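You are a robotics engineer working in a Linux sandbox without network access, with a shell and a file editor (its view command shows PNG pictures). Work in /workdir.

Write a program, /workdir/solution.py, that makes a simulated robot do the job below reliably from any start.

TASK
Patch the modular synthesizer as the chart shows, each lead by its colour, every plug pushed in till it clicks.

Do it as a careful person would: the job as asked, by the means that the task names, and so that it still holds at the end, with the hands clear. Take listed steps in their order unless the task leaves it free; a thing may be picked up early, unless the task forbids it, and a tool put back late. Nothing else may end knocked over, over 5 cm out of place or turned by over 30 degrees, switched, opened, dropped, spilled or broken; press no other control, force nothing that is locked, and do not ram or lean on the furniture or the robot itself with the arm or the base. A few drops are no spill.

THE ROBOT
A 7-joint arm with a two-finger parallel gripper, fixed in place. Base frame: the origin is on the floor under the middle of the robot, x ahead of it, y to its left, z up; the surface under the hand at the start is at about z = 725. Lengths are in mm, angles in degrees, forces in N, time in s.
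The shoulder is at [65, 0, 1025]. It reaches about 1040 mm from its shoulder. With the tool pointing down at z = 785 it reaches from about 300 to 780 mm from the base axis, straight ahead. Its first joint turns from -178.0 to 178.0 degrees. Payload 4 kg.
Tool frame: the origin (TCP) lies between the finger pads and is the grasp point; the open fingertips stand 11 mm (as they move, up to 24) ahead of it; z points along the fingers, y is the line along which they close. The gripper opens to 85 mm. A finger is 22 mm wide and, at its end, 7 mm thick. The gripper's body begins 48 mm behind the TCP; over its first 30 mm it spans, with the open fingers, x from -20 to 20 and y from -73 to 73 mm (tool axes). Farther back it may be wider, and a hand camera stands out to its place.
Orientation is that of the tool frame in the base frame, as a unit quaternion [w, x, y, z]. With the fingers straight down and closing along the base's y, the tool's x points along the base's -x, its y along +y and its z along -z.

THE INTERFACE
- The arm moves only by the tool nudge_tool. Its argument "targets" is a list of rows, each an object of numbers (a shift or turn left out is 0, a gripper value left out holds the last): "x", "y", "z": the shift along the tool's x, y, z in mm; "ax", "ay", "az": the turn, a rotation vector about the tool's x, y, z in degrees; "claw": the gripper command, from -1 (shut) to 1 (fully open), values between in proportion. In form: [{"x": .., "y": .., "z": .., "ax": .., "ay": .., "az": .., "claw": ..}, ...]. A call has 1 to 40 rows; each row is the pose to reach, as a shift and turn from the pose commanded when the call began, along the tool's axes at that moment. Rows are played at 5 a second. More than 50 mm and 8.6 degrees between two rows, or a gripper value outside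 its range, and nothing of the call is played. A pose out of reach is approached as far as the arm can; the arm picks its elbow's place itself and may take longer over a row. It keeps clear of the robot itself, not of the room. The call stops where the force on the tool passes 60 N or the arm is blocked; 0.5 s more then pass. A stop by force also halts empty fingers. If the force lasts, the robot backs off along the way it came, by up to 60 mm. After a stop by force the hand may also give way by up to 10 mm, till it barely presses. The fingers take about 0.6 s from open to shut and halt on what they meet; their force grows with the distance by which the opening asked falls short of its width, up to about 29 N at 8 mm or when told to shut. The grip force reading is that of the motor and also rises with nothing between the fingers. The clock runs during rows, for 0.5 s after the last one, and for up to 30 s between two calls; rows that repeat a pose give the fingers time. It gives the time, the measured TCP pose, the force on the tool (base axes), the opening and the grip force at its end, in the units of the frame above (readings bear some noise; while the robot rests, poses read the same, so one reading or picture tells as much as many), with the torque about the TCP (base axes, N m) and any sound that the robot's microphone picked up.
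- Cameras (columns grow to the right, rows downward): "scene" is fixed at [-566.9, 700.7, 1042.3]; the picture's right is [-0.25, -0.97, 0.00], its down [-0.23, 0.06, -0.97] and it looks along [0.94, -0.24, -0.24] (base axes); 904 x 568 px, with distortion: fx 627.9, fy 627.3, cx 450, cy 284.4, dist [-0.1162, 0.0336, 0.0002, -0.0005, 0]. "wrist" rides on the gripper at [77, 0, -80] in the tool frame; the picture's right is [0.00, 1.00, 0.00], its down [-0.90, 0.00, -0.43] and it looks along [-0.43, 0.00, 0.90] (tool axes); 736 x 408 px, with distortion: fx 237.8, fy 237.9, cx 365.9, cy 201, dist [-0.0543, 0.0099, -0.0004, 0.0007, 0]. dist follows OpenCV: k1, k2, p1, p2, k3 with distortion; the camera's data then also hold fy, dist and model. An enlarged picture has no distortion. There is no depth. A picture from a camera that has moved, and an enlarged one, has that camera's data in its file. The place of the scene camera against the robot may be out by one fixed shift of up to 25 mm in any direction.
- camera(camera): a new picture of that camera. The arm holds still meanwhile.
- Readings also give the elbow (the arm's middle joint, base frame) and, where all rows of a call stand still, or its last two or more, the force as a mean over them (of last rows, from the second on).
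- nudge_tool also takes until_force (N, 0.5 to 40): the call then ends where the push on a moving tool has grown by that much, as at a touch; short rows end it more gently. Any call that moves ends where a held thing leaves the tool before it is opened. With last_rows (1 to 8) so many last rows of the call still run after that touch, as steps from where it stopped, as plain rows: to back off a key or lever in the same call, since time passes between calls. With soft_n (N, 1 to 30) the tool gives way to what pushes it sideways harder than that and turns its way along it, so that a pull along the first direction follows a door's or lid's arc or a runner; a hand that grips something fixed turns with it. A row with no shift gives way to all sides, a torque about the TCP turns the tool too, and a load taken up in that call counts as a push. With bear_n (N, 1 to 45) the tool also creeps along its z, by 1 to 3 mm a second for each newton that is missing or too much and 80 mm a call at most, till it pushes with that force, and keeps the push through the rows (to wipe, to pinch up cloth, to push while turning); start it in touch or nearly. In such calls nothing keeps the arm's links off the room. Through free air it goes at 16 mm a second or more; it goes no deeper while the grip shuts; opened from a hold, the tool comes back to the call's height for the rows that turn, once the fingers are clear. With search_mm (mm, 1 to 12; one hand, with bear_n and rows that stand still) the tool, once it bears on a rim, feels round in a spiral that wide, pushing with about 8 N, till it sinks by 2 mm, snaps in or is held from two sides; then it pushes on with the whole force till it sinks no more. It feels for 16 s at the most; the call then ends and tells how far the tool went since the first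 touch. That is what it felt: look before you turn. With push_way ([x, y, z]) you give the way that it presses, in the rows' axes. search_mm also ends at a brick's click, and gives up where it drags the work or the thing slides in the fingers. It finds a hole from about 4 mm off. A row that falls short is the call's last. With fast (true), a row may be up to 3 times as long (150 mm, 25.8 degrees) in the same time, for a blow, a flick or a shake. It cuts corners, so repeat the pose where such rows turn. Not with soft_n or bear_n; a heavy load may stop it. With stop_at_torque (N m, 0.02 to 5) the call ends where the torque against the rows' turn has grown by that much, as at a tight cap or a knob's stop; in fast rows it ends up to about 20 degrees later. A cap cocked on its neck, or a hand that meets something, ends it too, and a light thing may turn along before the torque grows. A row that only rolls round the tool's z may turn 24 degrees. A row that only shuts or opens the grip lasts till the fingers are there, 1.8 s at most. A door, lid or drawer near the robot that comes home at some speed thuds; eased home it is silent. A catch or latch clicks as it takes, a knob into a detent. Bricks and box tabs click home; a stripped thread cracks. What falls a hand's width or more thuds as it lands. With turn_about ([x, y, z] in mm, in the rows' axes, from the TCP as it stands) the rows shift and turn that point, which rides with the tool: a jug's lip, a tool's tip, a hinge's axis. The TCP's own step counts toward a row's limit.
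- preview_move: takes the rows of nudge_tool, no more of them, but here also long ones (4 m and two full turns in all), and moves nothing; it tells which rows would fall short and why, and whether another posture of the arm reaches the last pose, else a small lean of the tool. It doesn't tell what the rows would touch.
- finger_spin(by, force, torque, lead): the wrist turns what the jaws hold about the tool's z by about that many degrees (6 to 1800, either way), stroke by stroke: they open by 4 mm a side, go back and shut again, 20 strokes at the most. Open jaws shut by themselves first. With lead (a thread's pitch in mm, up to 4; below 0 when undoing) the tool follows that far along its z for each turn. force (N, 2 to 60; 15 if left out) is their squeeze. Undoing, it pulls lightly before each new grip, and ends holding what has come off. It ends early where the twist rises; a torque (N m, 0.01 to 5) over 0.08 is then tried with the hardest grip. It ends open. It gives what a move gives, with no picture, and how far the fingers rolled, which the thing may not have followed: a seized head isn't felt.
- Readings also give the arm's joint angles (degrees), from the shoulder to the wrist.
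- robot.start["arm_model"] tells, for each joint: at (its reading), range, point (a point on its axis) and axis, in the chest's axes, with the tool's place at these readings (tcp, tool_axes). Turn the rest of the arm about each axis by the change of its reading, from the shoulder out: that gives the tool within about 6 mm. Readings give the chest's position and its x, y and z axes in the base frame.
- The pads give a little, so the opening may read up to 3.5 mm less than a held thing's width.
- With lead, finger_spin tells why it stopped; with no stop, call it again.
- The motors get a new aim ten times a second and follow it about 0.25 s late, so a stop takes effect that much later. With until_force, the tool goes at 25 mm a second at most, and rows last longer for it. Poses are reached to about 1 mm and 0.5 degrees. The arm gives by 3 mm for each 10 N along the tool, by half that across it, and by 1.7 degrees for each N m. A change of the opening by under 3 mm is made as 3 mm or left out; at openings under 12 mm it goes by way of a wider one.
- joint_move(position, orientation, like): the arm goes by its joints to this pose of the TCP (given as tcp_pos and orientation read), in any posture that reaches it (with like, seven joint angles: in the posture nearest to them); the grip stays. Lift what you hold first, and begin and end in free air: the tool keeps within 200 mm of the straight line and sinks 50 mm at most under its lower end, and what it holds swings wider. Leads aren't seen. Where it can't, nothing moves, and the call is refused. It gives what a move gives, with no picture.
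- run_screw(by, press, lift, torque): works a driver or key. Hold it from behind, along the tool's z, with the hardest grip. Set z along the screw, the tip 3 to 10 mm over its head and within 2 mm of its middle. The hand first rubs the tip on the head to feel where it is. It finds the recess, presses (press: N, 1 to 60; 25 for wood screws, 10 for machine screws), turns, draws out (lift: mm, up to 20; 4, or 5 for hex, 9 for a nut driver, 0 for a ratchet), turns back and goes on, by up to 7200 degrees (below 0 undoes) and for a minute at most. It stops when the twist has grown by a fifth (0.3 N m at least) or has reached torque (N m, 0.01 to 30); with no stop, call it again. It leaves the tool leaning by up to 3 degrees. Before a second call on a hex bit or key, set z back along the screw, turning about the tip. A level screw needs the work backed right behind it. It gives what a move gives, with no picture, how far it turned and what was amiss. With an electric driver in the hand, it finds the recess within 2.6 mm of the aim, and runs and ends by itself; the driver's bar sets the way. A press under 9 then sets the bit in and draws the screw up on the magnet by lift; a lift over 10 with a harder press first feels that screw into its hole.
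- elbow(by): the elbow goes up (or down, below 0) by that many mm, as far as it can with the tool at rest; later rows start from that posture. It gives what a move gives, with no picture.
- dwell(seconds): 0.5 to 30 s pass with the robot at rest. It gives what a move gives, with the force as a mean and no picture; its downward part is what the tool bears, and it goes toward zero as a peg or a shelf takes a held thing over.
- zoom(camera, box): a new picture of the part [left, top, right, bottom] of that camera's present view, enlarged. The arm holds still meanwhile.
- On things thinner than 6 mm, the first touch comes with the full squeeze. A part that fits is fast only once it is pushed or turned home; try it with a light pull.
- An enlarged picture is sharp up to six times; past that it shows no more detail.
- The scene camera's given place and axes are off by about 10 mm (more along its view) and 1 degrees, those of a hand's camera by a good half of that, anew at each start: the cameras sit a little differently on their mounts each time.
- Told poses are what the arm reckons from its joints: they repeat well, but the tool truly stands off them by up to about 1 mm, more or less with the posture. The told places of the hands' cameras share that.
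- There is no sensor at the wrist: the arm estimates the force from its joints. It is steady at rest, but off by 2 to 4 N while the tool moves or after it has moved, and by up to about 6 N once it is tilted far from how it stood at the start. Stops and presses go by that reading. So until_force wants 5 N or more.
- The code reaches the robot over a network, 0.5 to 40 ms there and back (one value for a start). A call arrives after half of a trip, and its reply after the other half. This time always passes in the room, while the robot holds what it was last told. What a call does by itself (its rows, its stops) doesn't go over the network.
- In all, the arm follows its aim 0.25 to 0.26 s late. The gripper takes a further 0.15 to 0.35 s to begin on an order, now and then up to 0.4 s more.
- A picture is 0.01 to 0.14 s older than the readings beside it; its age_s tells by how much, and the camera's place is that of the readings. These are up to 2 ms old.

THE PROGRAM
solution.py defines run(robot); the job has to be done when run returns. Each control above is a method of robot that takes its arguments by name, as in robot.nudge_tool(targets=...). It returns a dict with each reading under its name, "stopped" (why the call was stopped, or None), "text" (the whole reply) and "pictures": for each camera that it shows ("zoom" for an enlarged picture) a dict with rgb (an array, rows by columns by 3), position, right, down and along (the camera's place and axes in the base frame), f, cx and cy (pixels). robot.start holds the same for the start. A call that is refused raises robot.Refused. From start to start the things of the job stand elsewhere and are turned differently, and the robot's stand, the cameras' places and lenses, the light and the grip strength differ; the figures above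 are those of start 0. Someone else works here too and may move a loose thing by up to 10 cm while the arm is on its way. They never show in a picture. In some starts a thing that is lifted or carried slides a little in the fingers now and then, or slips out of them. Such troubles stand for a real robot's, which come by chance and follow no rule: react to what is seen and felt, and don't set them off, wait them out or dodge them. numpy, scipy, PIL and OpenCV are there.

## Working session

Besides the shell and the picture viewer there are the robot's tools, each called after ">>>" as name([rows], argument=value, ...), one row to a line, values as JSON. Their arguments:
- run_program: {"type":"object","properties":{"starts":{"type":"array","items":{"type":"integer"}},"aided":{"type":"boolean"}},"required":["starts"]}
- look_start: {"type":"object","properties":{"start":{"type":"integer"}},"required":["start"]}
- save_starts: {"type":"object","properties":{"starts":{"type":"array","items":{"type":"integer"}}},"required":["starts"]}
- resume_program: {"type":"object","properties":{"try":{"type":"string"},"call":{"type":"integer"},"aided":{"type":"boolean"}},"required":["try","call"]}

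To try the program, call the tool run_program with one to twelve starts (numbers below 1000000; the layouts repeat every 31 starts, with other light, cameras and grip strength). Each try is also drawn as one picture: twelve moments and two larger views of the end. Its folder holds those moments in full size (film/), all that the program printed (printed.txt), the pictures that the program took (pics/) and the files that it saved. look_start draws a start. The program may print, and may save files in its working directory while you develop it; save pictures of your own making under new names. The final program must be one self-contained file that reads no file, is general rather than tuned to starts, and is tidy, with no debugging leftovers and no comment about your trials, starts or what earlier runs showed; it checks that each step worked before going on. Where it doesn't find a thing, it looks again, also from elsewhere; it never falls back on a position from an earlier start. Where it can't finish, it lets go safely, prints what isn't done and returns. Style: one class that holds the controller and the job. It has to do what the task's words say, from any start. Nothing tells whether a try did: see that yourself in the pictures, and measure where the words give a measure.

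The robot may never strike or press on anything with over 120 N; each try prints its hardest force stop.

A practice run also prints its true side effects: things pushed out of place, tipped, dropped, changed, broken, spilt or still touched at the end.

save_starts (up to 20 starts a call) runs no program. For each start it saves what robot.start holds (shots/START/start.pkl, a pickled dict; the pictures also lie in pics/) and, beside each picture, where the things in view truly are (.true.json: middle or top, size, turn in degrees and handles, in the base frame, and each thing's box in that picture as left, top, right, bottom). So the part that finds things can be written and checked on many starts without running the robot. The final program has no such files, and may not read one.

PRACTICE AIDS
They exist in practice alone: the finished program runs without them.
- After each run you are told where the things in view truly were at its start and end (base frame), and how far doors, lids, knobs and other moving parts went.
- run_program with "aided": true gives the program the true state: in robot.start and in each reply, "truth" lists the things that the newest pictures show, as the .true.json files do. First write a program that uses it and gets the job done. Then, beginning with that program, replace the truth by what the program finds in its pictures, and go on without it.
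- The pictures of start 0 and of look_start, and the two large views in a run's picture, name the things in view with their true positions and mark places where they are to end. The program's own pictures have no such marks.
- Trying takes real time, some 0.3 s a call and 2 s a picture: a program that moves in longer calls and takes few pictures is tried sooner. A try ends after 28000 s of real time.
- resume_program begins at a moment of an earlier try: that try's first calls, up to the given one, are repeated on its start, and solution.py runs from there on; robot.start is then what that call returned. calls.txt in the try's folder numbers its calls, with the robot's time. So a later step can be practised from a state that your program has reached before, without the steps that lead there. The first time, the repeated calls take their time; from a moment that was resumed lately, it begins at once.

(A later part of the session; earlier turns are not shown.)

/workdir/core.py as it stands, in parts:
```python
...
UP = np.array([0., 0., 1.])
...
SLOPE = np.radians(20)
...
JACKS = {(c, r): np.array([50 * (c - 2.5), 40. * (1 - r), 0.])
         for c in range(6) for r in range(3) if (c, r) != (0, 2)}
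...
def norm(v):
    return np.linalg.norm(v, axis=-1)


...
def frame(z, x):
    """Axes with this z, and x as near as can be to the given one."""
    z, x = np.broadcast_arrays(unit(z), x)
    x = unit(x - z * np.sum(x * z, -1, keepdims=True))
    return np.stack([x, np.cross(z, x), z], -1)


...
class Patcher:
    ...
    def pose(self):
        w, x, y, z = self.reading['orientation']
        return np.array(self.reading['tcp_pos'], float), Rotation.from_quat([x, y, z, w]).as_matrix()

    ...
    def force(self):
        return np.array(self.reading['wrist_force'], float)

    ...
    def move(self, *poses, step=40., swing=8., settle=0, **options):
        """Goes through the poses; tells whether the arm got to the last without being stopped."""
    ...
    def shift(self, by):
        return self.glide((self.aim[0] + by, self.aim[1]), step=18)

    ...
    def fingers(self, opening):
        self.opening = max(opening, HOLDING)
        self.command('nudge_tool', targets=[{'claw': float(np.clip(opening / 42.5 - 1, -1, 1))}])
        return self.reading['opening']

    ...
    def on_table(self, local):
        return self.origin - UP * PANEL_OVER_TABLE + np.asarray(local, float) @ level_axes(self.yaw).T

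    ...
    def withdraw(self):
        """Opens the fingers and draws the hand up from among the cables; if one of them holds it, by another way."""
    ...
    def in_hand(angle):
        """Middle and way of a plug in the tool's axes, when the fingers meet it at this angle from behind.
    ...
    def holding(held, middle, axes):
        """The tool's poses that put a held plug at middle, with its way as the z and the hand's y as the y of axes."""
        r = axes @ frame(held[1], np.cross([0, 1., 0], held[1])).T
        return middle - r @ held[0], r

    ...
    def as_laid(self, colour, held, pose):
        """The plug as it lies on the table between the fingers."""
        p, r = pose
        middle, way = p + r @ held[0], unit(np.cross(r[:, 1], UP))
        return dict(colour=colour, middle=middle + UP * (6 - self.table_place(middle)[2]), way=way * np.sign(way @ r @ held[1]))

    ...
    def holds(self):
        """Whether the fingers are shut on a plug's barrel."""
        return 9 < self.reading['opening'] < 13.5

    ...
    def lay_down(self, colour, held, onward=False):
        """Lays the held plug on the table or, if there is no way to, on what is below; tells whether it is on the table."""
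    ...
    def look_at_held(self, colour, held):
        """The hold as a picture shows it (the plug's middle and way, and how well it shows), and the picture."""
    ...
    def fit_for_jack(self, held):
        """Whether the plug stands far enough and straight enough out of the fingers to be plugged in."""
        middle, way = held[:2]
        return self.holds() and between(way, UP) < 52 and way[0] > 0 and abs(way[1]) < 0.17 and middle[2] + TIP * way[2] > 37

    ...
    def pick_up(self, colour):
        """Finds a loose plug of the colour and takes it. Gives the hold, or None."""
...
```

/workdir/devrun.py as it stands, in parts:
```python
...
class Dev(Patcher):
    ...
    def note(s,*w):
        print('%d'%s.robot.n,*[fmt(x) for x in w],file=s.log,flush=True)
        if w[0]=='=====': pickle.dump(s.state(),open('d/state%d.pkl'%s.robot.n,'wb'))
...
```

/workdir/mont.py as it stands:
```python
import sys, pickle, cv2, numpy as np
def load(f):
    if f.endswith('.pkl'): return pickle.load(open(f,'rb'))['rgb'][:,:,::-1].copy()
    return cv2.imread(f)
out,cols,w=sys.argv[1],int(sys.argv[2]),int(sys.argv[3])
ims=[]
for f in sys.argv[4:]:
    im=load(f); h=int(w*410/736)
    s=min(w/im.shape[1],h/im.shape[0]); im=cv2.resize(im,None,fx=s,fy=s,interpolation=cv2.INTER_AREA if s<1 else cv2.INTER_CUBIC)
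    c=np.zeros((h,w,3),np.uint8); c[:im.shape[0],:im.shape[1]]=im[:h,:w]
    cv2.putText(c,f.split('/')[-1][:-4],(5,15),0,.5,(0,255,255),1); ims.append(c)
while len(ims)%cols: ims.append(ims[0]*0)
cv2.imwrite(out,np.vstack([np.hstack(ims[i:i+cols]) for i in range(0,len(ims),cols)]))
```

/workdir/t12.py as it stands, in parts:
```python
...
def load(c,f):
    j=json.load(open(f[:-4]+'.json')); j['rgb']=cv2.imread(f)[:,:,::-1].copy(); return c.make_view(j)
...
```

View /workdir/m.jpg

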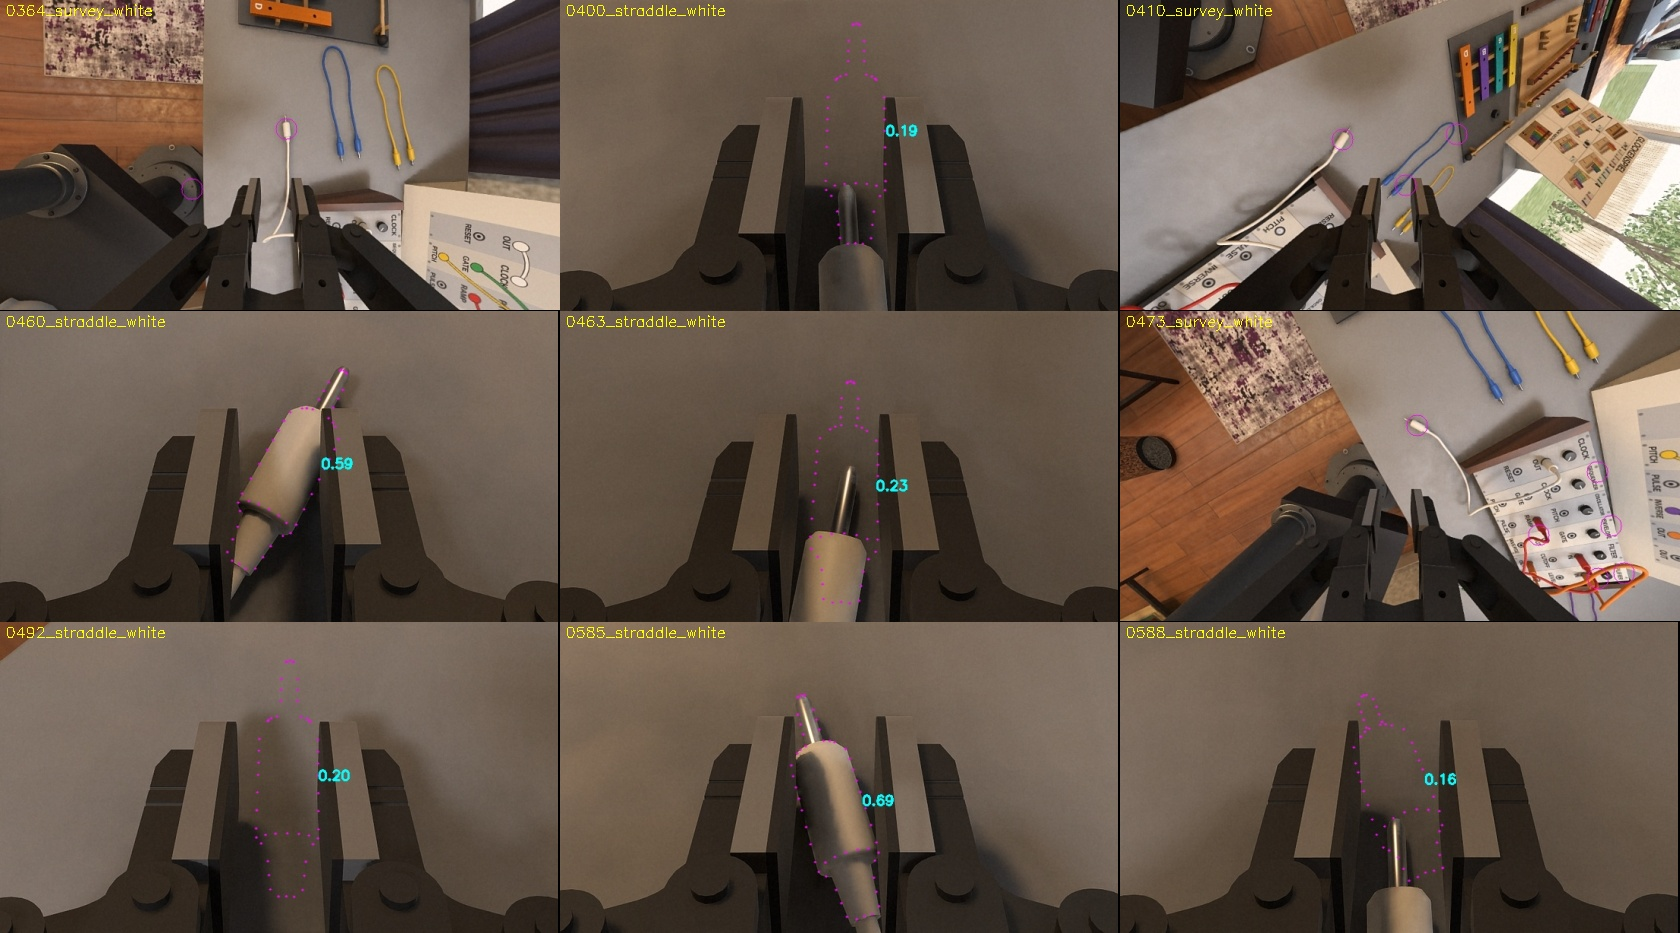

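```bash
cd /workdir; cat > t15.py <<'EOF'
import glob,re,sys,numpy as np
from core import JACKS,SLOPE
CH={'white':[(0,0),(1,0)],'yellow':[(1,2),(2,0)],'green':[(1,1),(3,0)],'red':[(2,1),(4,0)],'purple':[(3,2),(4,1)],'blue':[(3,1),(5,1)],'orange':[(4,2),(5,0)]}
def arr(l): return [np.array([float(x) for x in g.split()]) for g in re.findall(r'\[([^\]]*)\]',l)]
rows=[]
for f in sorted(sum([glob.glob(f'runs/{r}_start*/log.txt') for r in sys.argv[1:]],[])):
    L=open(f).read().split('\n')
    for i,l in enumerate(L):
        w=l.split()
        if w[1:2]==['=====']:
            col=w[2]; js=[tuple(map(int,j)) for j in re.findall(r'\((\d) (\d)\)',l)]
            twin=[j for j in CH[col] if j not in js]
        if w[1:3]==['REGRIP','(None']:
            p,way=arr(l); ev=[]; res='?'
            for m in L[i+1:]:
                k=m.split()[1:2]
                if k in(['====='],['laid']): res='X' if k==['====='] else 'again'; break
                if k==['carry']: res='ok'; break
                if k in(['straddling'],['skimmed'],['shut']): ev.append(m)
            st=[e for e in ev if 'stradd' in e]; sk=[e for e in ev if 'skimmed' in e]
            if not st or int(sk[0].split()[2])>45 or int(sk[0].split()[2])<0: continue
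            a=arr(st[0]); ang=float(st[0].split()[-1]); 
            if twin:
                J=JACKS[twin[0]]; rad=p[:2]-[J[0],J[1]*np.cos(SLOPE)]; d=np.linalg.norm(rad); al=np.degrees(np.arccos(way[:2]@rad/d/np.linalg.norm(way[:2])))
            else: d=al=-1
            rows.append((d,al,f.split('/')[1][:3]+'_'+f.split('start')[1].split('/')[0],w[0],twin,p[:2].round().tolist(),sk[0].split()[2],a[0][0],a[1][0],a[2].round().tolist(),round(ang),len(st),res))
un=[r for r in rows if r[0]<0]; print('untethered',len(un),{k:sum(r[-1]==k for r in un) for k in('ok','again','X','?')})
for r in sorted(r for r in rows if r[0]>=0): print('%3.0f %3.0f'%r[:2],*[str(x).replace('.0,',',').replace('.0]',']').replace(' ','') for x in r[2:]])
EOF
python t15.py 019 016
```

```text
untethered 80 {'ok': 65, 'again': 12, 'X': 3, '?': 0}
113  96 016_4 126 [(4,2)] [63,-150] 35 0.76 0.76 [1,-0,-0] 12 1 ok
121 127 019_40 826 [(5,1)] [192,-100] 40 0.78 0.78 [1,1,1] 17 1 ok
125 100 016_14 517 [(5,1)] [128,-125] 30 0.24 0.67 [2,-4,5] 27 2 X
125 137 016_1 361 [(2,1)] [-31,-125] 45 0.77 0.77 [-2,-0,-1] 17 1 again
125 120 016_10 309 [(2,1)] [-32,-125] 30 0.76 0.76 [1,4,2] 24 1 ok
125 135 019_31 861 [(2,1)] [-32,-125] 30 0.4 0.49 [1,1,-5] 34 1 again
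138 132 019_40 123 [(4,0)] [96,-99] 30 0.41 0.74 [7,2,3] 20 2 ok
142  82 016_14 546 [(5,1)] [192,-125] 30 0.3 0.69 [1,-3,3] 26 2 X
144 165 016_1 350 [(2,1)] [-96,-125] 45 0.82 0.82 [-0,1,0] 4 1 again
144 137 019_31 890 [(2,1)] [-96,-125] 30 0.24 0.79 [6,-8,8] 33 2 X
144 162 019_31 925 [(2,1)] [-128,-101] 30 0.25 0.56 [8,-9,9] 31 1 X
150 126 019_33 984 [(4,0)] [224,24] 30 0.15 0.56 [-8,-0,-20] 24 2 again
150 136 019_31 395 [(1,1)] [-160,-124] 30 0.14 0.17 [-4,0,-8] 12 1 X
151 108 016_1 775 [(0,0)] [-224,-76] 30 0.22 0.67 [3,-5,4] 27 2 ok
151 108 019_42 158 [(2,1)] [0,-149] 30 0.28 0.39 [14,-8,-0] 55 1 again
152 131 019_33 655 [(4,1)] [225,-25] 30 0.29 0.76 [4,6,4] 29 1 X
154 111 019_42 99 [(2,1)] [-64,-149] 30 0.28 0.59 [3,-4,2] 31 2 X
154 128 019_31 874 [(2,1)] [-64,-149] 30 0.41 0.8 [2,-4,5] 13 2 again
155 111 016_11 91 [(2,1)] [-64,-150] 30 0.71 0.71 [1,3,2] 28 1 again
156  87 016_15 841 [(5,1)] [33,-126] 30 0.66 0.66 [2,-2,-2] 22 1 ok
160  86 016_11 104 [(2,1)] [33,-150] 30 0.82 0.82 [-1,1,1] 16 1 ok
161  99 019_33 1081 [(4,0)] [223,100] 30 0.2 0.84 [-4,-2,-7] 4 2 again
161 121 016_14 281 [(1,0)] [-224,-24] 30 0.42 0.61 [2,-1,4] 19 2 again
161 110 019_40 91 [(4,0)] [160,-99] 30 0.28 0.7 [2,-4,3] 31 1 X
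162 114 019_33 1031 [(4,0)] [224,100] 30 0.2 0.68 [-8,-2,-12] 1 2 again
162 139 019_41 297 [(4,0)] [160,-100] 35 0.2 0.57 [8,-8,2] 32 2 again
162 100 019_42 348 [(5,0)] [128,-124] 30 0.26 0.57 [8,-7,4] 36 1 X
166 100 019_44 93 [(0,0)] [-160,-125] 35 0.18 0.74 [3,4,2] 26 2 X
166  82 019_43 106 [(5,0)] [161,-125] 30 0.7 0.7 [-0,-1,-1] 23 1 ok
167 101 019_42 549 [(2,0)] [-64,-125] 30 0.37 0.66 [-0,2,1] 24 1 X
172 154 019_33 1100 [(4,0)] [224,-50] 30 0.85 0.85 [-0,-0,0] 6 1 ok
173  98 016_11 269 [(1,2)] [-224,50] 30 0.09 0.17 [6,5,-6] 44 1 X
174  59 019_39 411 [(5,0)] [287,100] 40 0.8 0.8 [-2,0,-2] 14 1 ok
175 130 019_42 200 [(2,1)] [64,-151] 30 0.23 0.76 [3,-5,6] 28 2 again
176  68 016_3 627 [(0,0)] [-289,-25] 30 0.24 0.55 [1,-3,1] 25 2 ok
182  83 016_1 1049 [(4,1)] [256,24] 35 0.22 0.67 [-4,-1,-6] 25 2 again
183  85 016_4 612 [(4,1)] [256,24] 45 0.31 0.66 [-3,3,-1] 31 1 X
185  73 016_11 470 [(1,1)] [32,-150] 30 0.31 0.75 [3,5,5] 27 2 again
185  70 019_40 256 [(5,0)] [288,-50] 45 0.67 0.67 [-1,2,0] 24 1 ok
186  34 016_15 568 [(4,2)] [223,-150] 35 0.13 0.24 [-1,4,-16] 46 1 again
187  35 016_21 244 [(4,2)] [224,-150] 35 0.22 0.8 [4,6,5] 31 2 again
187  85 019_40 1049 [(3,0)] [0,-148] 30 0.13 0.13 [-2,-3,-1] 8 1 again
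188 101 019_41 279 [(4,0)] [64,-150] 30 0.22 0.7 [3,-4,2] 30 2 again
189  79 016_11 749 [(3,2)] [192,-125] 45 0.68 0.68 [-4,2,-2] 22 1 again
189  84 019_34 92 [(3,0)] [-0,-150] 30 0.66 0.66 [1,-2,-3] 23 1 ok
189  84 016_3 90 [(3,0)] [-0,-150] 30 0.64 0.64 [2,-2,-1] 24 1 ok
191  55 016_4 709 [(4,1)] [191,-152] 30 0.72 0.72 [0,1,-1] 21 1 ok
193  86 019_41 801 [(3,0)] [129,-125] 30 0.29 0.43 [11,3,-9] 55 1 again
194  76 016_1 396 [(2,1)] [-191,-100] 40 0.71 0.71 [0,-0,-1] 8 1 ok
195  53 016_10 649 [(5,1)] [0,-150] 30 0.62 0.62 [1,-2,1] 22 1 ok
195  47 016_4 303 [(0,0)] [-320,24] 30 0.29 0.59 [0,-4,2] 33 2 ok
200  98 019_43 1121 [(3,2)] [225,-50] 30 0.28 0.37 [6,3,-4] 57 1 again
201  69 019_41 257 [(4,0)] [1,-150] 30 0.21 0.73 [1,-3,2] 26 2 again
201  61 016_5 172 [(4,2)] [256,50] 30 0.26 0.66 [-6,-1,-9] 20 2 again
202  38 016_8 846 [(3,2)] [192,-150] 30 0.34 0.75 [-4,-2,-6] 2 2 ok
203  78 016_11 771 [(3,2)] [225,-75] 30 0.32 0.69 [-4,-0,-6] 19 2 again
205  46 016_4 292 [(0,0)] [-320,-25] 30 0.27 0.31 [2,-5,0] 14 1 again
208  68 019_40 1111 [(3,0)] [-64,-150] 30 0.41 0.7 [-1,-1,-6] 23 2 again
209  73 016_11 760 [(3,2)] [224,-100] 35 0.61 0.61 [-4,1,-1] 23 1 again
209  50 019_39 636 [(5,1)] [320,-75] 30 0.71 0.71 [-1,-1,-4] 19 1 ok
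212  58 019_43 459 [(0,0)] [-224,-150] 30 0.25 0.57 [1,-3,1] 31 1 X
213  50 016_15 364 [(0,0)] [-224,-151] 45 0.57 0.68 [4,-2,-1] 18 2 again
213  62 016_4 641 [(4,1)] [288,-1] 45 0.57 0.7 [-4,2,-3] 25 2 X
213  45 016_15 637 [(4,2)] [288,-51] 30 0.07 0.24 [-2,2,-11] 23 1 X
213  40 016_1 1148 [(1,2)] [-288,-25] 30 0.12 0.23 [-1,5,-9] 9 1 again
213  11 016_2 168 [(5,0)] [320,-50] 40 0.13 0.14 [-3,1,-6] 1 1 X
215   4 019_43 556 [(0,0)] [-321,-50] 40 0.3 0.78 [-3,-1,-4] 3 2 ok
216  64 016_14 296 [(1,0)] [-288,-0] 30 0.68 0.68 [-0,0,-1] 7 1 ok
217  58 016_4 967 [(4,0)] [-32,-151] 30 0.31 0.71 [2,-2,2] 22 2 ok
217 113 019_40 1132 [(3,0)] [193,-100] 35 0.16 0.52 [-0,-5,-1] 41 1 again
217  47 016_15 806 [(5,1)] [-32,-150] 30 0.31 0.69 [1,-3,3] 25 2 X
218  44 019_32 578 [(5,1)] [-32,-150] 30 0.67 0.67 [-0,1,0] 3 1 ok
220  57 019_41 341 [(4,0)] [192,-149] 30 0.26 0.81 [-4,-1,-7] 17 2 again
224  17 019_40 396 [(0,0)] [-320,-74] 30 0.15 0.19 [0,3,4] 4 1 X
224  45 016_15 189 [(2,1)] [-192,-150] 30 0.08 0.12 [1,2,2] 21 1 X
225   4 019_43 366 [(0,0)] [-320,-75] 35 0.19 0.22 [0,-2,0] 22 1 X
226  51 016_1 1065 [(4,1)] [288,-75] 30 0.37 0.77 [-3,-0,-8] 13 2 ok
227  48 016_11 457 [(1,1)] [96,-150] 30 0.69 0.69 [1,3,2] 30 1 again
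227  52 016_11 566 [(1,1)] [96,-150] 30 0.69 0.69 [-1,2,-2] 25 1 ok
227  66 019_33 946 [(4,0)] [256,-100] 30 0.32 0.83 [-3,1,-8] 13 2 again
228  26 016_15 986 [(3,2)] [223,-151] 30 0.77 0.77 [1,0,-2] 18 1 ok
229  24 019_38 539 [(3,2)] [224,-150] 30 0.78 0.78 [-1,0,-3] 4 1 ok
229  32 019_41 1128 [(3,2)] [224,-149] 30 0.77 0.77 [-1,1,-0] 7 1 ok
229  27 016_21 835 [(3,2)] [224,-150] 30 0.33 0.66 [-9,-1,-16] 6 2 ok
229  51 019_43 491 [(0,0)] [-256,-150] 30 0.2 0.61 [-3,0,-4] 17 2 again
230  27 019_40 456 [(0,0)] [-288,-125] 30 0.31 0.59 [-1,2,-1] 27 2 X
230  17 016_10 390 [(0,0)] [-288,-125] 35 0.25 0.52 [1,-4,2] 31 1 again
232  76 019_41 1112 [(3,2)] [257,-49] 30 0.39 0.65 [-1,3,1] 28 2 again
238   1 019_43 511 [(0,0)] [-320,-100] 35 0.2 0.19 [2,-1,0] 23 1 again
239  41 019_34 376 [(3,1)] [-160,-150] 30 0.37 0.71 [-4,-0,-5] 17 2 ok
239  14 019_39 120 [(0,0)] [-320,-100] 30 0.75 0.75 [2,-1,-0] 8 1 ok
239  23 019_40 581 [(0,0)] [-320,-101] 30 0.17 0.69 [-3,-2,-6] 16 2 X
239  14 016_8 107 [(0,0)] [-320,-100] 30 0.7 0.7 [1,-1,-1] 9 1 ok
239  23 016_10 402 [(0,0)] [-320,-101] 30 0.24 0.64 [2,-4,2] 28 2 ok
239  28 016_3 1229 [(3,2)] [256,-100] 35 0.1 0.16 [-8,1,-9] 22 1 ?
241  26 016_21 261 [(4,2)] [288,-150] 30 0.6 0.6 [-0,2,1] 21 1 ok
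241  40 016_21 776 [(5,1)] [-64,-150] 30 0.81 0.81 [3,-1,2] 11 1 ok
243  48 019_33 963 [(4,0)] [256,-125] 30 0.25 0.69 [-7,2,-12] 3 2 again
245  48 016_5 186 [(4,2)] [320,-25] 30 0.28 0.72 [-5,-2,-8] 16 2 again
245  23 016_6 524 [(4,2)] [320,-26] 30 0.62 0.62 [-1,1,-2] 19 1 ok
246  31 016_6 331 [(4,2)] [320,-50] 30 0.79 0.79 [0,1,1] 5 1 ok
246  23 019_38 863 [(1,2)] [-321,-50] 30 0.08 0.14 [0,6,1] 4 1 X
246  25 019_39 855 [(3,2)] [256,-124] 30 0.81 0.81 [0,0,1] 2 1 ok
247   3 019_33 718 [(4,1)] [288,-125] 45 0.21 0.23 [-7,0,-9] 20 1 again
247  41 019_33 687 [(4,1)] [320,25] 45 0.23 0.64 [-12,-2,-13] 3 2 again
247  25 019_43 1147 [(3,2)] [256,-125] 30 0.83 0.83 [2,-2,2] 11 1 ok
247  25 016_8 813 [(3,2)] [256,-125] 35 0.1 0.11 [-3,2,-7] 2 1 X
248  33 019_34 595 [(3,2)] [257,-125] 30 0.85 0.85 [1,1,0] 2 1 ok
248  29 016_11 818 [(3,2)] [257,-125] 30 0.09 0.11 [-4,2,-6] 1 1 X
248  27 016_5 200 [(4,2)] [320,-75] 30 0.84 0.84 [-1,0,0] 4 1 ok
248  10 019_42 381 [(5,0)] [288,-150] 40 0.2 0.65 [-6,-1,-4] 20 2 ok
249   0 019_43 428 [(0,0)] [-288,-150] 35 0.15 0.21 [-4,2,-7] 2 1 X
249  26 016_15 222 [(2,1)] [-223,-150] 30 0.1 0.1 [3,-2,2] 10 1 X
249   5 019_32 418 [(0,0)] [-289,-150] 35 0.2 0.7 [-4,0,-7] 8 2 ok
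250   2 019_33 704 [(4,1)] [320,-51] 45 0.23 0.32 [-4,0,-14] 45 1 again
250  15 016_4 676 [(4,1)] [320,-52] 35 0.08 0.11 [4,2,-9] 50 1 X
251  18 016_14 673 [(4,1)] [320,-51] 40 0.25 0.73 [-7,1,-8] 10 2 again
252  34 019_39 212 [(2,1)] [-256,-100] 35 0.75 0.75 [-1,1,-1] 5 1 ok
252  40 019_33 866 [(4,0)] [287,-99] 30 0.09 0.09 [-4,2,-5] 13 1 X
253   5 019_32 403 [(0,0)] [-320,-124] 30 0.19 0.18 [0,2,-5] 9 1 again
254   2 019_40 488 [(0,0)] [-320,-125] 35 0.2 0.2 [-0,2,-1] 2 1 X
254  10 019_43 398 [(0,0)] [-321,-125] 30 0.16 0.18 [-0,-2,-2] 23 1 X
257  24 016_21 458 [(3,2)] [256,-150] 30 0.08 0.11 [-6,-0,-12] 18 1 X
257  22 019_31 1129 [(3,2)] [256,-150] 30 0.83 0.83 [-1,-0,-0] 4 1 ok
260  27 016_14 736 [(4,1)] [288,-150] 35 0.75 0.75 [-0,-0,-0] 1 1 ok
266  64 016_8 714 [(2,0)] [-289,-1] 30 0.67 0.67 [-1,-3,-3] 23 1 ok
267  52 016_8 191 [(2,1)] [-287,-52] 30 0.68 0.68 [-1,-3,-2] 22 1 ok
269   4 019_41 363 [(4,0)] [289,-125] 40 0.18 0.39 [6,4,-33] 71 1 again
308  15 019_33 262 [(2,0)] [-321,-50] 35 0.31 0.74 [-4,0,-7] 17 1 X
```

```bash
cd /workdir; for r in 44 34 42; do awk '$1>=66 && $1<=100' runs/019_start$r/log.txt | cut -c1-150 | grep "====\|laid\|shut\|held\|plan\|sight"; echo; done; cat resume.json; sed -n 84,90p runs/019_start44/calls.txt | cut -c1-100; d=runs; python mont.py m.jpg 3 560 $(ls $d/019_start44/d/*scene.jpg | head -2) $(ls $d/019_start42/d/*scene.jpg | head -2) $(ls $d/019_start40/d/*scene.jpg | sed -n '6p;8p')
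```

```text
72 ===== white ((1 0)) 91.20
76 in sight white (0.58 0.41 0.40 0.33) ((0.80 True [-113.6 -127.5 5.9] [0.81 -0.58 0.00]))
79 plan 151.32 105 [28 38 -20 135 -53 -10 -112] None
85 shut 12.00 42.10
87 held 0.60 tip [25.1 0.2 14.1] angle 105.21 -0.21 was [24.8 0.0 14.0] 105.21
92 laid True [-159.9 -124.7 7.1] [0.80 0.50 1.50]

69 ===== green ((1 1)) 91.80
73 in sight green (0.57) ((0.75 False [71.6 -74.3 15.1] [-0.17 -0.74 -0.65]))
78 plan 145.80 75 [47 39 -9 128 126 17 37] None
84 shut 12.00 27.50
86 held 0.70 tip [24.9 0.1 27.7] angle 75.95 0.23 was [25.6 0.0 29.0] 74.90
91 laid True [-0.2 -149.9 7.4] [-0.1 -2.2 3.4]
97 shut 11.50 27.90
99 held 0.69 tip [5.6 -0.4 50.9] angle 24.61 -0.68 was [6.7 0.0 47.0] 29.98

74 ===== red ((4 0)) 101.50
78 in sight red (0.58) ((0.86 False [-115.1 -152.1 6.9] [0.21 -0.93 -0.29]))
83 plan 147.66 75 [27 45 -9 106 39 39 131] None
89 shut 11.90 41.60
91 held 0.72 tip [25.2 0.0 29.1] angle 75.29 -0.18 was [24.9 -0.0 29.0] 75.26
98 laid True [-63.5 -149.3 6.9] [1.9 0.3 0.2]

{"start":2,"call":211,"state":"/workdir/runs/016_start2/d/state214.pkl","first":"/workdir/runs/016_start2/start.pkl","stopped":true,"f":"side","args":[["z","-y","+y"]]}
84 107.6 s zoom
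85 109.2 s nudge_tool
86 111.9 s nudge_tool
87 111.9 s zoom
88 113.6 s preview_move
89 120.5 s nudge_tool
90 127.6 s nudge_tool
```

View /workdir/m.jpg

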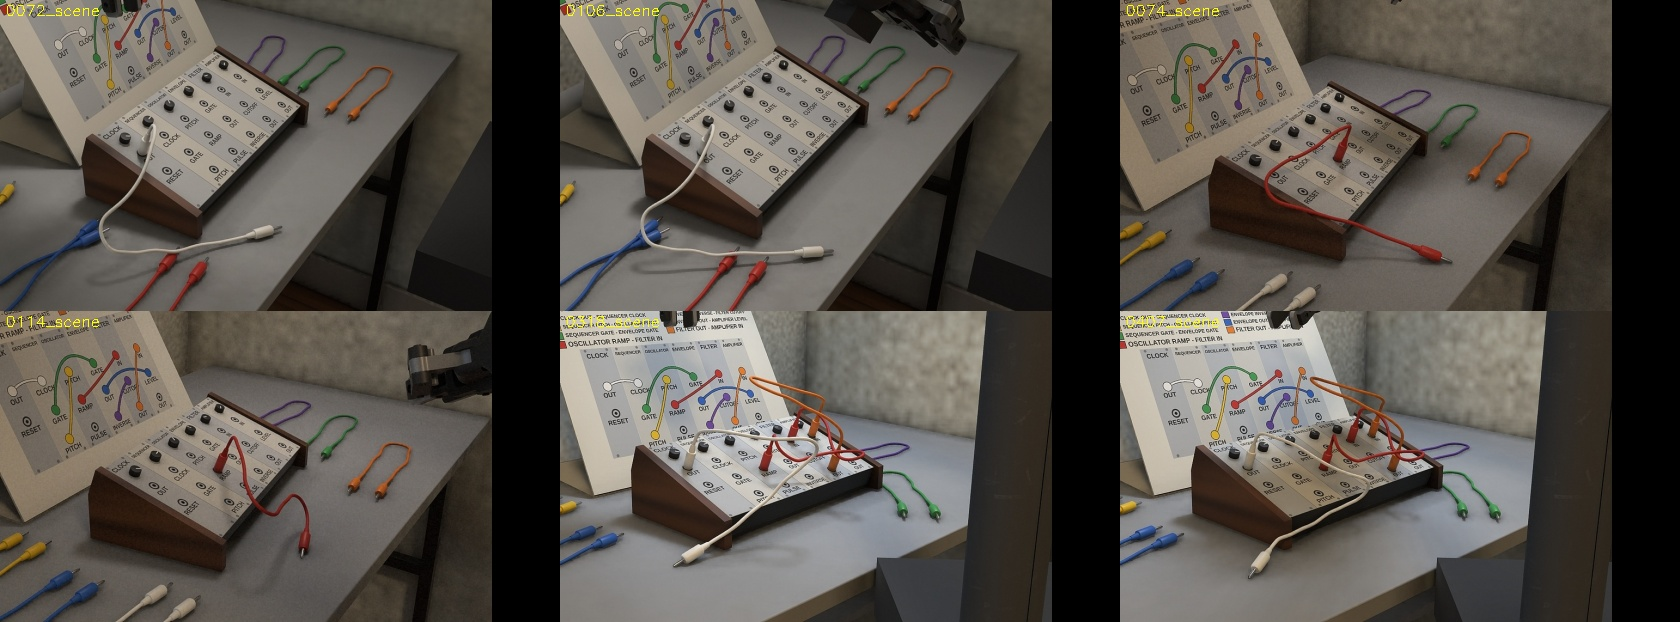

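```bash
cd /workdir; cat > exp.py <<'EOF'
from devrun import *
def retake(c,colour,angles):
    c.withdraw(); c.tried=[]
    keep=core.FROM_ABOVE; core.FROM_ABOVE=angles
    dp=c.direct_plans; c.direct_plans=lambda *a,**k: []
    held=c.pick_up(colour)
    del c.direct_plans; core.FROM_ABOVE=keep
    return held
def pivot(c,colour,held,opening,last=29):
    c.note('#### pivot',opening)
    if not c.lay_down(colour,held,True): return
    p,r=c.pose(); plug=c.as_laid(colour,held,(p,r)); way=plug['way']
    c.fingers(opening); c.note('light',c.reading['opening'],c.reading['finger_force'],c.reading['t'])
    c.aim=c.pose(); held=c.look_at_held(colour,held)[0]
    a0=np.degrees(np.arctan2(np.sin(np.arccos(r[:,2]@way)),r[:,2]@way))
    corner=p+r@[-11,0,24]; corner[2]=c.on_table([0,0,.8])[2]
    angles=np.linspace(a0,last,int((a0-last)/5)+2)[1:]
    poses=[]
    for a in angles:
        R=c.holding(c.in_hand(a),corner,frame(way,UP))[1]; P=corner-R@[-11,0,24]
        P[2]+=max(0,corner[2]-(P+R@[11,0,24])[2]); poses.append((P,R))
    for i in range(0,len(poses),4):
        c.move(*poses[i:i+4],settle=1,until_force=16); c.note('pitched',angles[:i+4][-1],c.force(),c.reading['opening'])
        held=c.look_at_held(colour,held)[0]
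    c.fingers(0); c.note('shut',c.reading['opening']); c.shift(50*UP)
    held=c.look_at_held(colour,held)[0]; c.note('RESULT',c.fit_for_jack(held))
    c.lay_down(colour,held)
def pivots(c,colour,tests):
    c.among_cables=True; c.opening=12; c.overview=pickle.load(open('/workdir/runs/019_start44/d/0075_survey_white.pkl','rb'))['view']
    held=c.look_at_held(colour,c.in_hand(105))[0]
    for k,(angles,opening) in enumerate(tests):
        if k: held=retake(c,colour,angles)
        if held and c.holds(): pivot(c,colour,held,opening)
EOF
ls runs/019_start44/d | sed -n 12,24p | tr '\n' ' '
echo '{"start":44,"call":86,"state":"/workdir/runs/019_start44/d/state72.pkl","first":"/workdir/runs/019_start44/start.pkl","stopped":true,"f":"pivots","args":["white",[[[105],11],[[90],12.6],[[90],11.5],[[60],11]]]}' > resume.json
```

```text
0049_hover_white.pkl 0052_straddle_white.jpg 0052_straddle_white.pkl 0055_held_white.jpg 0055_held_white.pkl 0061_held_white.jpg 0061_held_white.pkl 0072_scene.jpg 0072_scene.pkl 0075_survey_white.jpg 0075_survey_white.pkl 0076_examine_white.jpg 0076_examine_white.pkl 
```

>>> resume_program(try="019_start44", call=86)

```text
start 44: the program ran to its end; ended at 324 s after 111 calls; force stops 1, the hardest at 60 N; side effects: patch red b is still touched; patch red is still touched; picture: runs/020_start44/film.png
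truly, at the start (base frame, mm): patch lead middle [298.0, 396.0, 728.0]; patch plug middle [323.0, 286.0, 731.0], turned -166.0 degrees; patch plug middle [358.0, 300.0, 731.0], turned -161.0 degrees; patch lead middle [616.0, 493.0, 728.0]; patch plug middle [646.0, 382.0, 731.0], turned 35.0 degrees; patch plug middle [673.0, 398.0, 731.0], turned 31.0 degrees; patch lead middle [475.0, -211.0, 728.0]; patch plug middle [455.0, -100.0, 731.0], turned 151.0 degrees; patch plug middle [493.0, -99.0, 731.0], turned 157.0 degrees; patch lead middle [362.0, 481.0, 728.0]; patch plug middle [356.0, 368.0, 731.0], turned 162.0 degrees; patch plug middle [393.0, 372.0, 731.0], turned 173.0 degrees; patch lead middle [574.0, -194.0, 728.0]; patch plug middle [531.0, -89.0, 731.0], turned 45.0 degrees; patch plug middle [568.0, -80.0, 731.0], turned 37.0 degrees; patch lead middle [510.0, 493.0, 729.0]
truly, at the end (base frame, mm): patch lead middle [473.0, 368.0, 768.0]; patch plug middle [420.0, 358.0, 731.0], turned -148.0 degrees; patch plug middle [490.0, 289.0, 804.0], turned -15.0 degrees; patch lead middle [616.0, 493.0, 728.0]; patch plug middle [646.0, 382.0, 731.0], turned 35.0 degrees; patch plug middle [673.0, 398.0, 731.0], turned 31.0 degrees; patch lead middle [475.0, -211.0, 728.0]; patch plug middle [455.0, -100.0, 731.0], turned 151.0 degrees; patch plug middle [493.0, -99.0, 731.0], turned 157.0 degrees; patch lead middle [376.0, 444.0, 747.0]; patch plug middle [352.0, 330.0, 731.0], turned -176.0 degrees; patch plug middle [448.0, 352.0, 799.0], turned 58.0 degrees; patch lead middle [574.0, -194.0, 728.0]; patch lead middle [513.0, 500.0, 729.0]; patch plug middle [504.0, 393.0, 733.0], turned -131.0 degrees; patch plug middle [520.0, 389.0, 731.0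], turned -163.0 degrees
t 324 real 437 cpu 24 calls 197
```

```bash
cd /workdir; grep -E '####|light|pitched|held|RESULT' runs/020_start44/log.txt | head -100; wc -l core.py
```

```text
87 held 0.60 tip [24.6 0.3 15.0] angle 105.14 -0.15 was [25.0 0.0 15.1] 105.00
87 #### pivot 11
93 light 12.00 1.80 135.70
94 held 0.69 tip [29.7 -0.4 22.5] angle 89.64 -0.75 was [24.6 0.3 15.0] 105.14
95 pitched 85.96 [0.9 -0.3 2.5] 11.70
96 held 0.71 tip [31.1 0.4 18.2] angle 94.75 -0.34 was [29.7 -0.4 22.5] 89.64
97 pitched 66.98 [2.0 0.2 0.7] 11.70
98 held 0.72 tip [31.6 0.0 20.7] angle 87.61 -0.33 was [31.1 0.4 18.2] 94.75
99 pitched 47.99 [3.1 -0.4 -0.7] 11.70
100 held 0.69 tip [29.1 -0.2 29.0] angle 69.10 -0.48 was [31.6 0.0 20.7] 87.61
101 pitched 29.00 [2.7 0.4 -0.5] 11.70
102 held 0.71 tip [28.9 0.2 29.0] angle 69.07 0.43 was [29.1 -0.2 29.0] 69.10
105 held 0.62 tip [29.0 0.3 29.0] angle 69.01 0.61 was [28.9 0.2 29.0] 69.07
105 RESULT False
127 held 0.60 tip [26.4 0.3 18.8] angle 89.96 0.12 was [26.2 -0.0 18.7] 90.15
127 #### pivot 12.60
133 light 13.20 0.60 205.50
134 held 0.71 tip [27.1 2.1 23.0] angle 81.29 4.30 was [26.4 0.3 18.8] 89.96
135 pitched 71.20 [2.7 -0.7 0.3] 13.20
136 held 0.61 tip [25.0 3.1 34.4] angle 60.66 5.78 was [27.1 2.1 23.0] 81.29
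137 pitched 52.45 [3.2 -1.2 0.6] 13.20
138 held 0.77 tip [17.3 7.0 46.0] angle 37.70 11.80 was [25.0 3.1 34.4] 60.66
139 pitched 33.69 [3.8 -1.5 -1.1] 13.20
140 held 0.74 tip [9.8 9.0 49.8] angle 23.95 14.58 was [17.3 7.0 46.0] 37.70
141 pitched 29.00 [3.6 -0.8 -1.2] 13.20
142 held 0.83 tip [8.2 9.3 49.9] angle 22.57 15.00 was [9.8 9.0 49.8] 23.95
145 held 0.74 tip [8.7 5.5 52.2] angle 23.02 9.03 was [8.2 9.3 49.9] 22.57
145 RESULT True
2021 core.py
```

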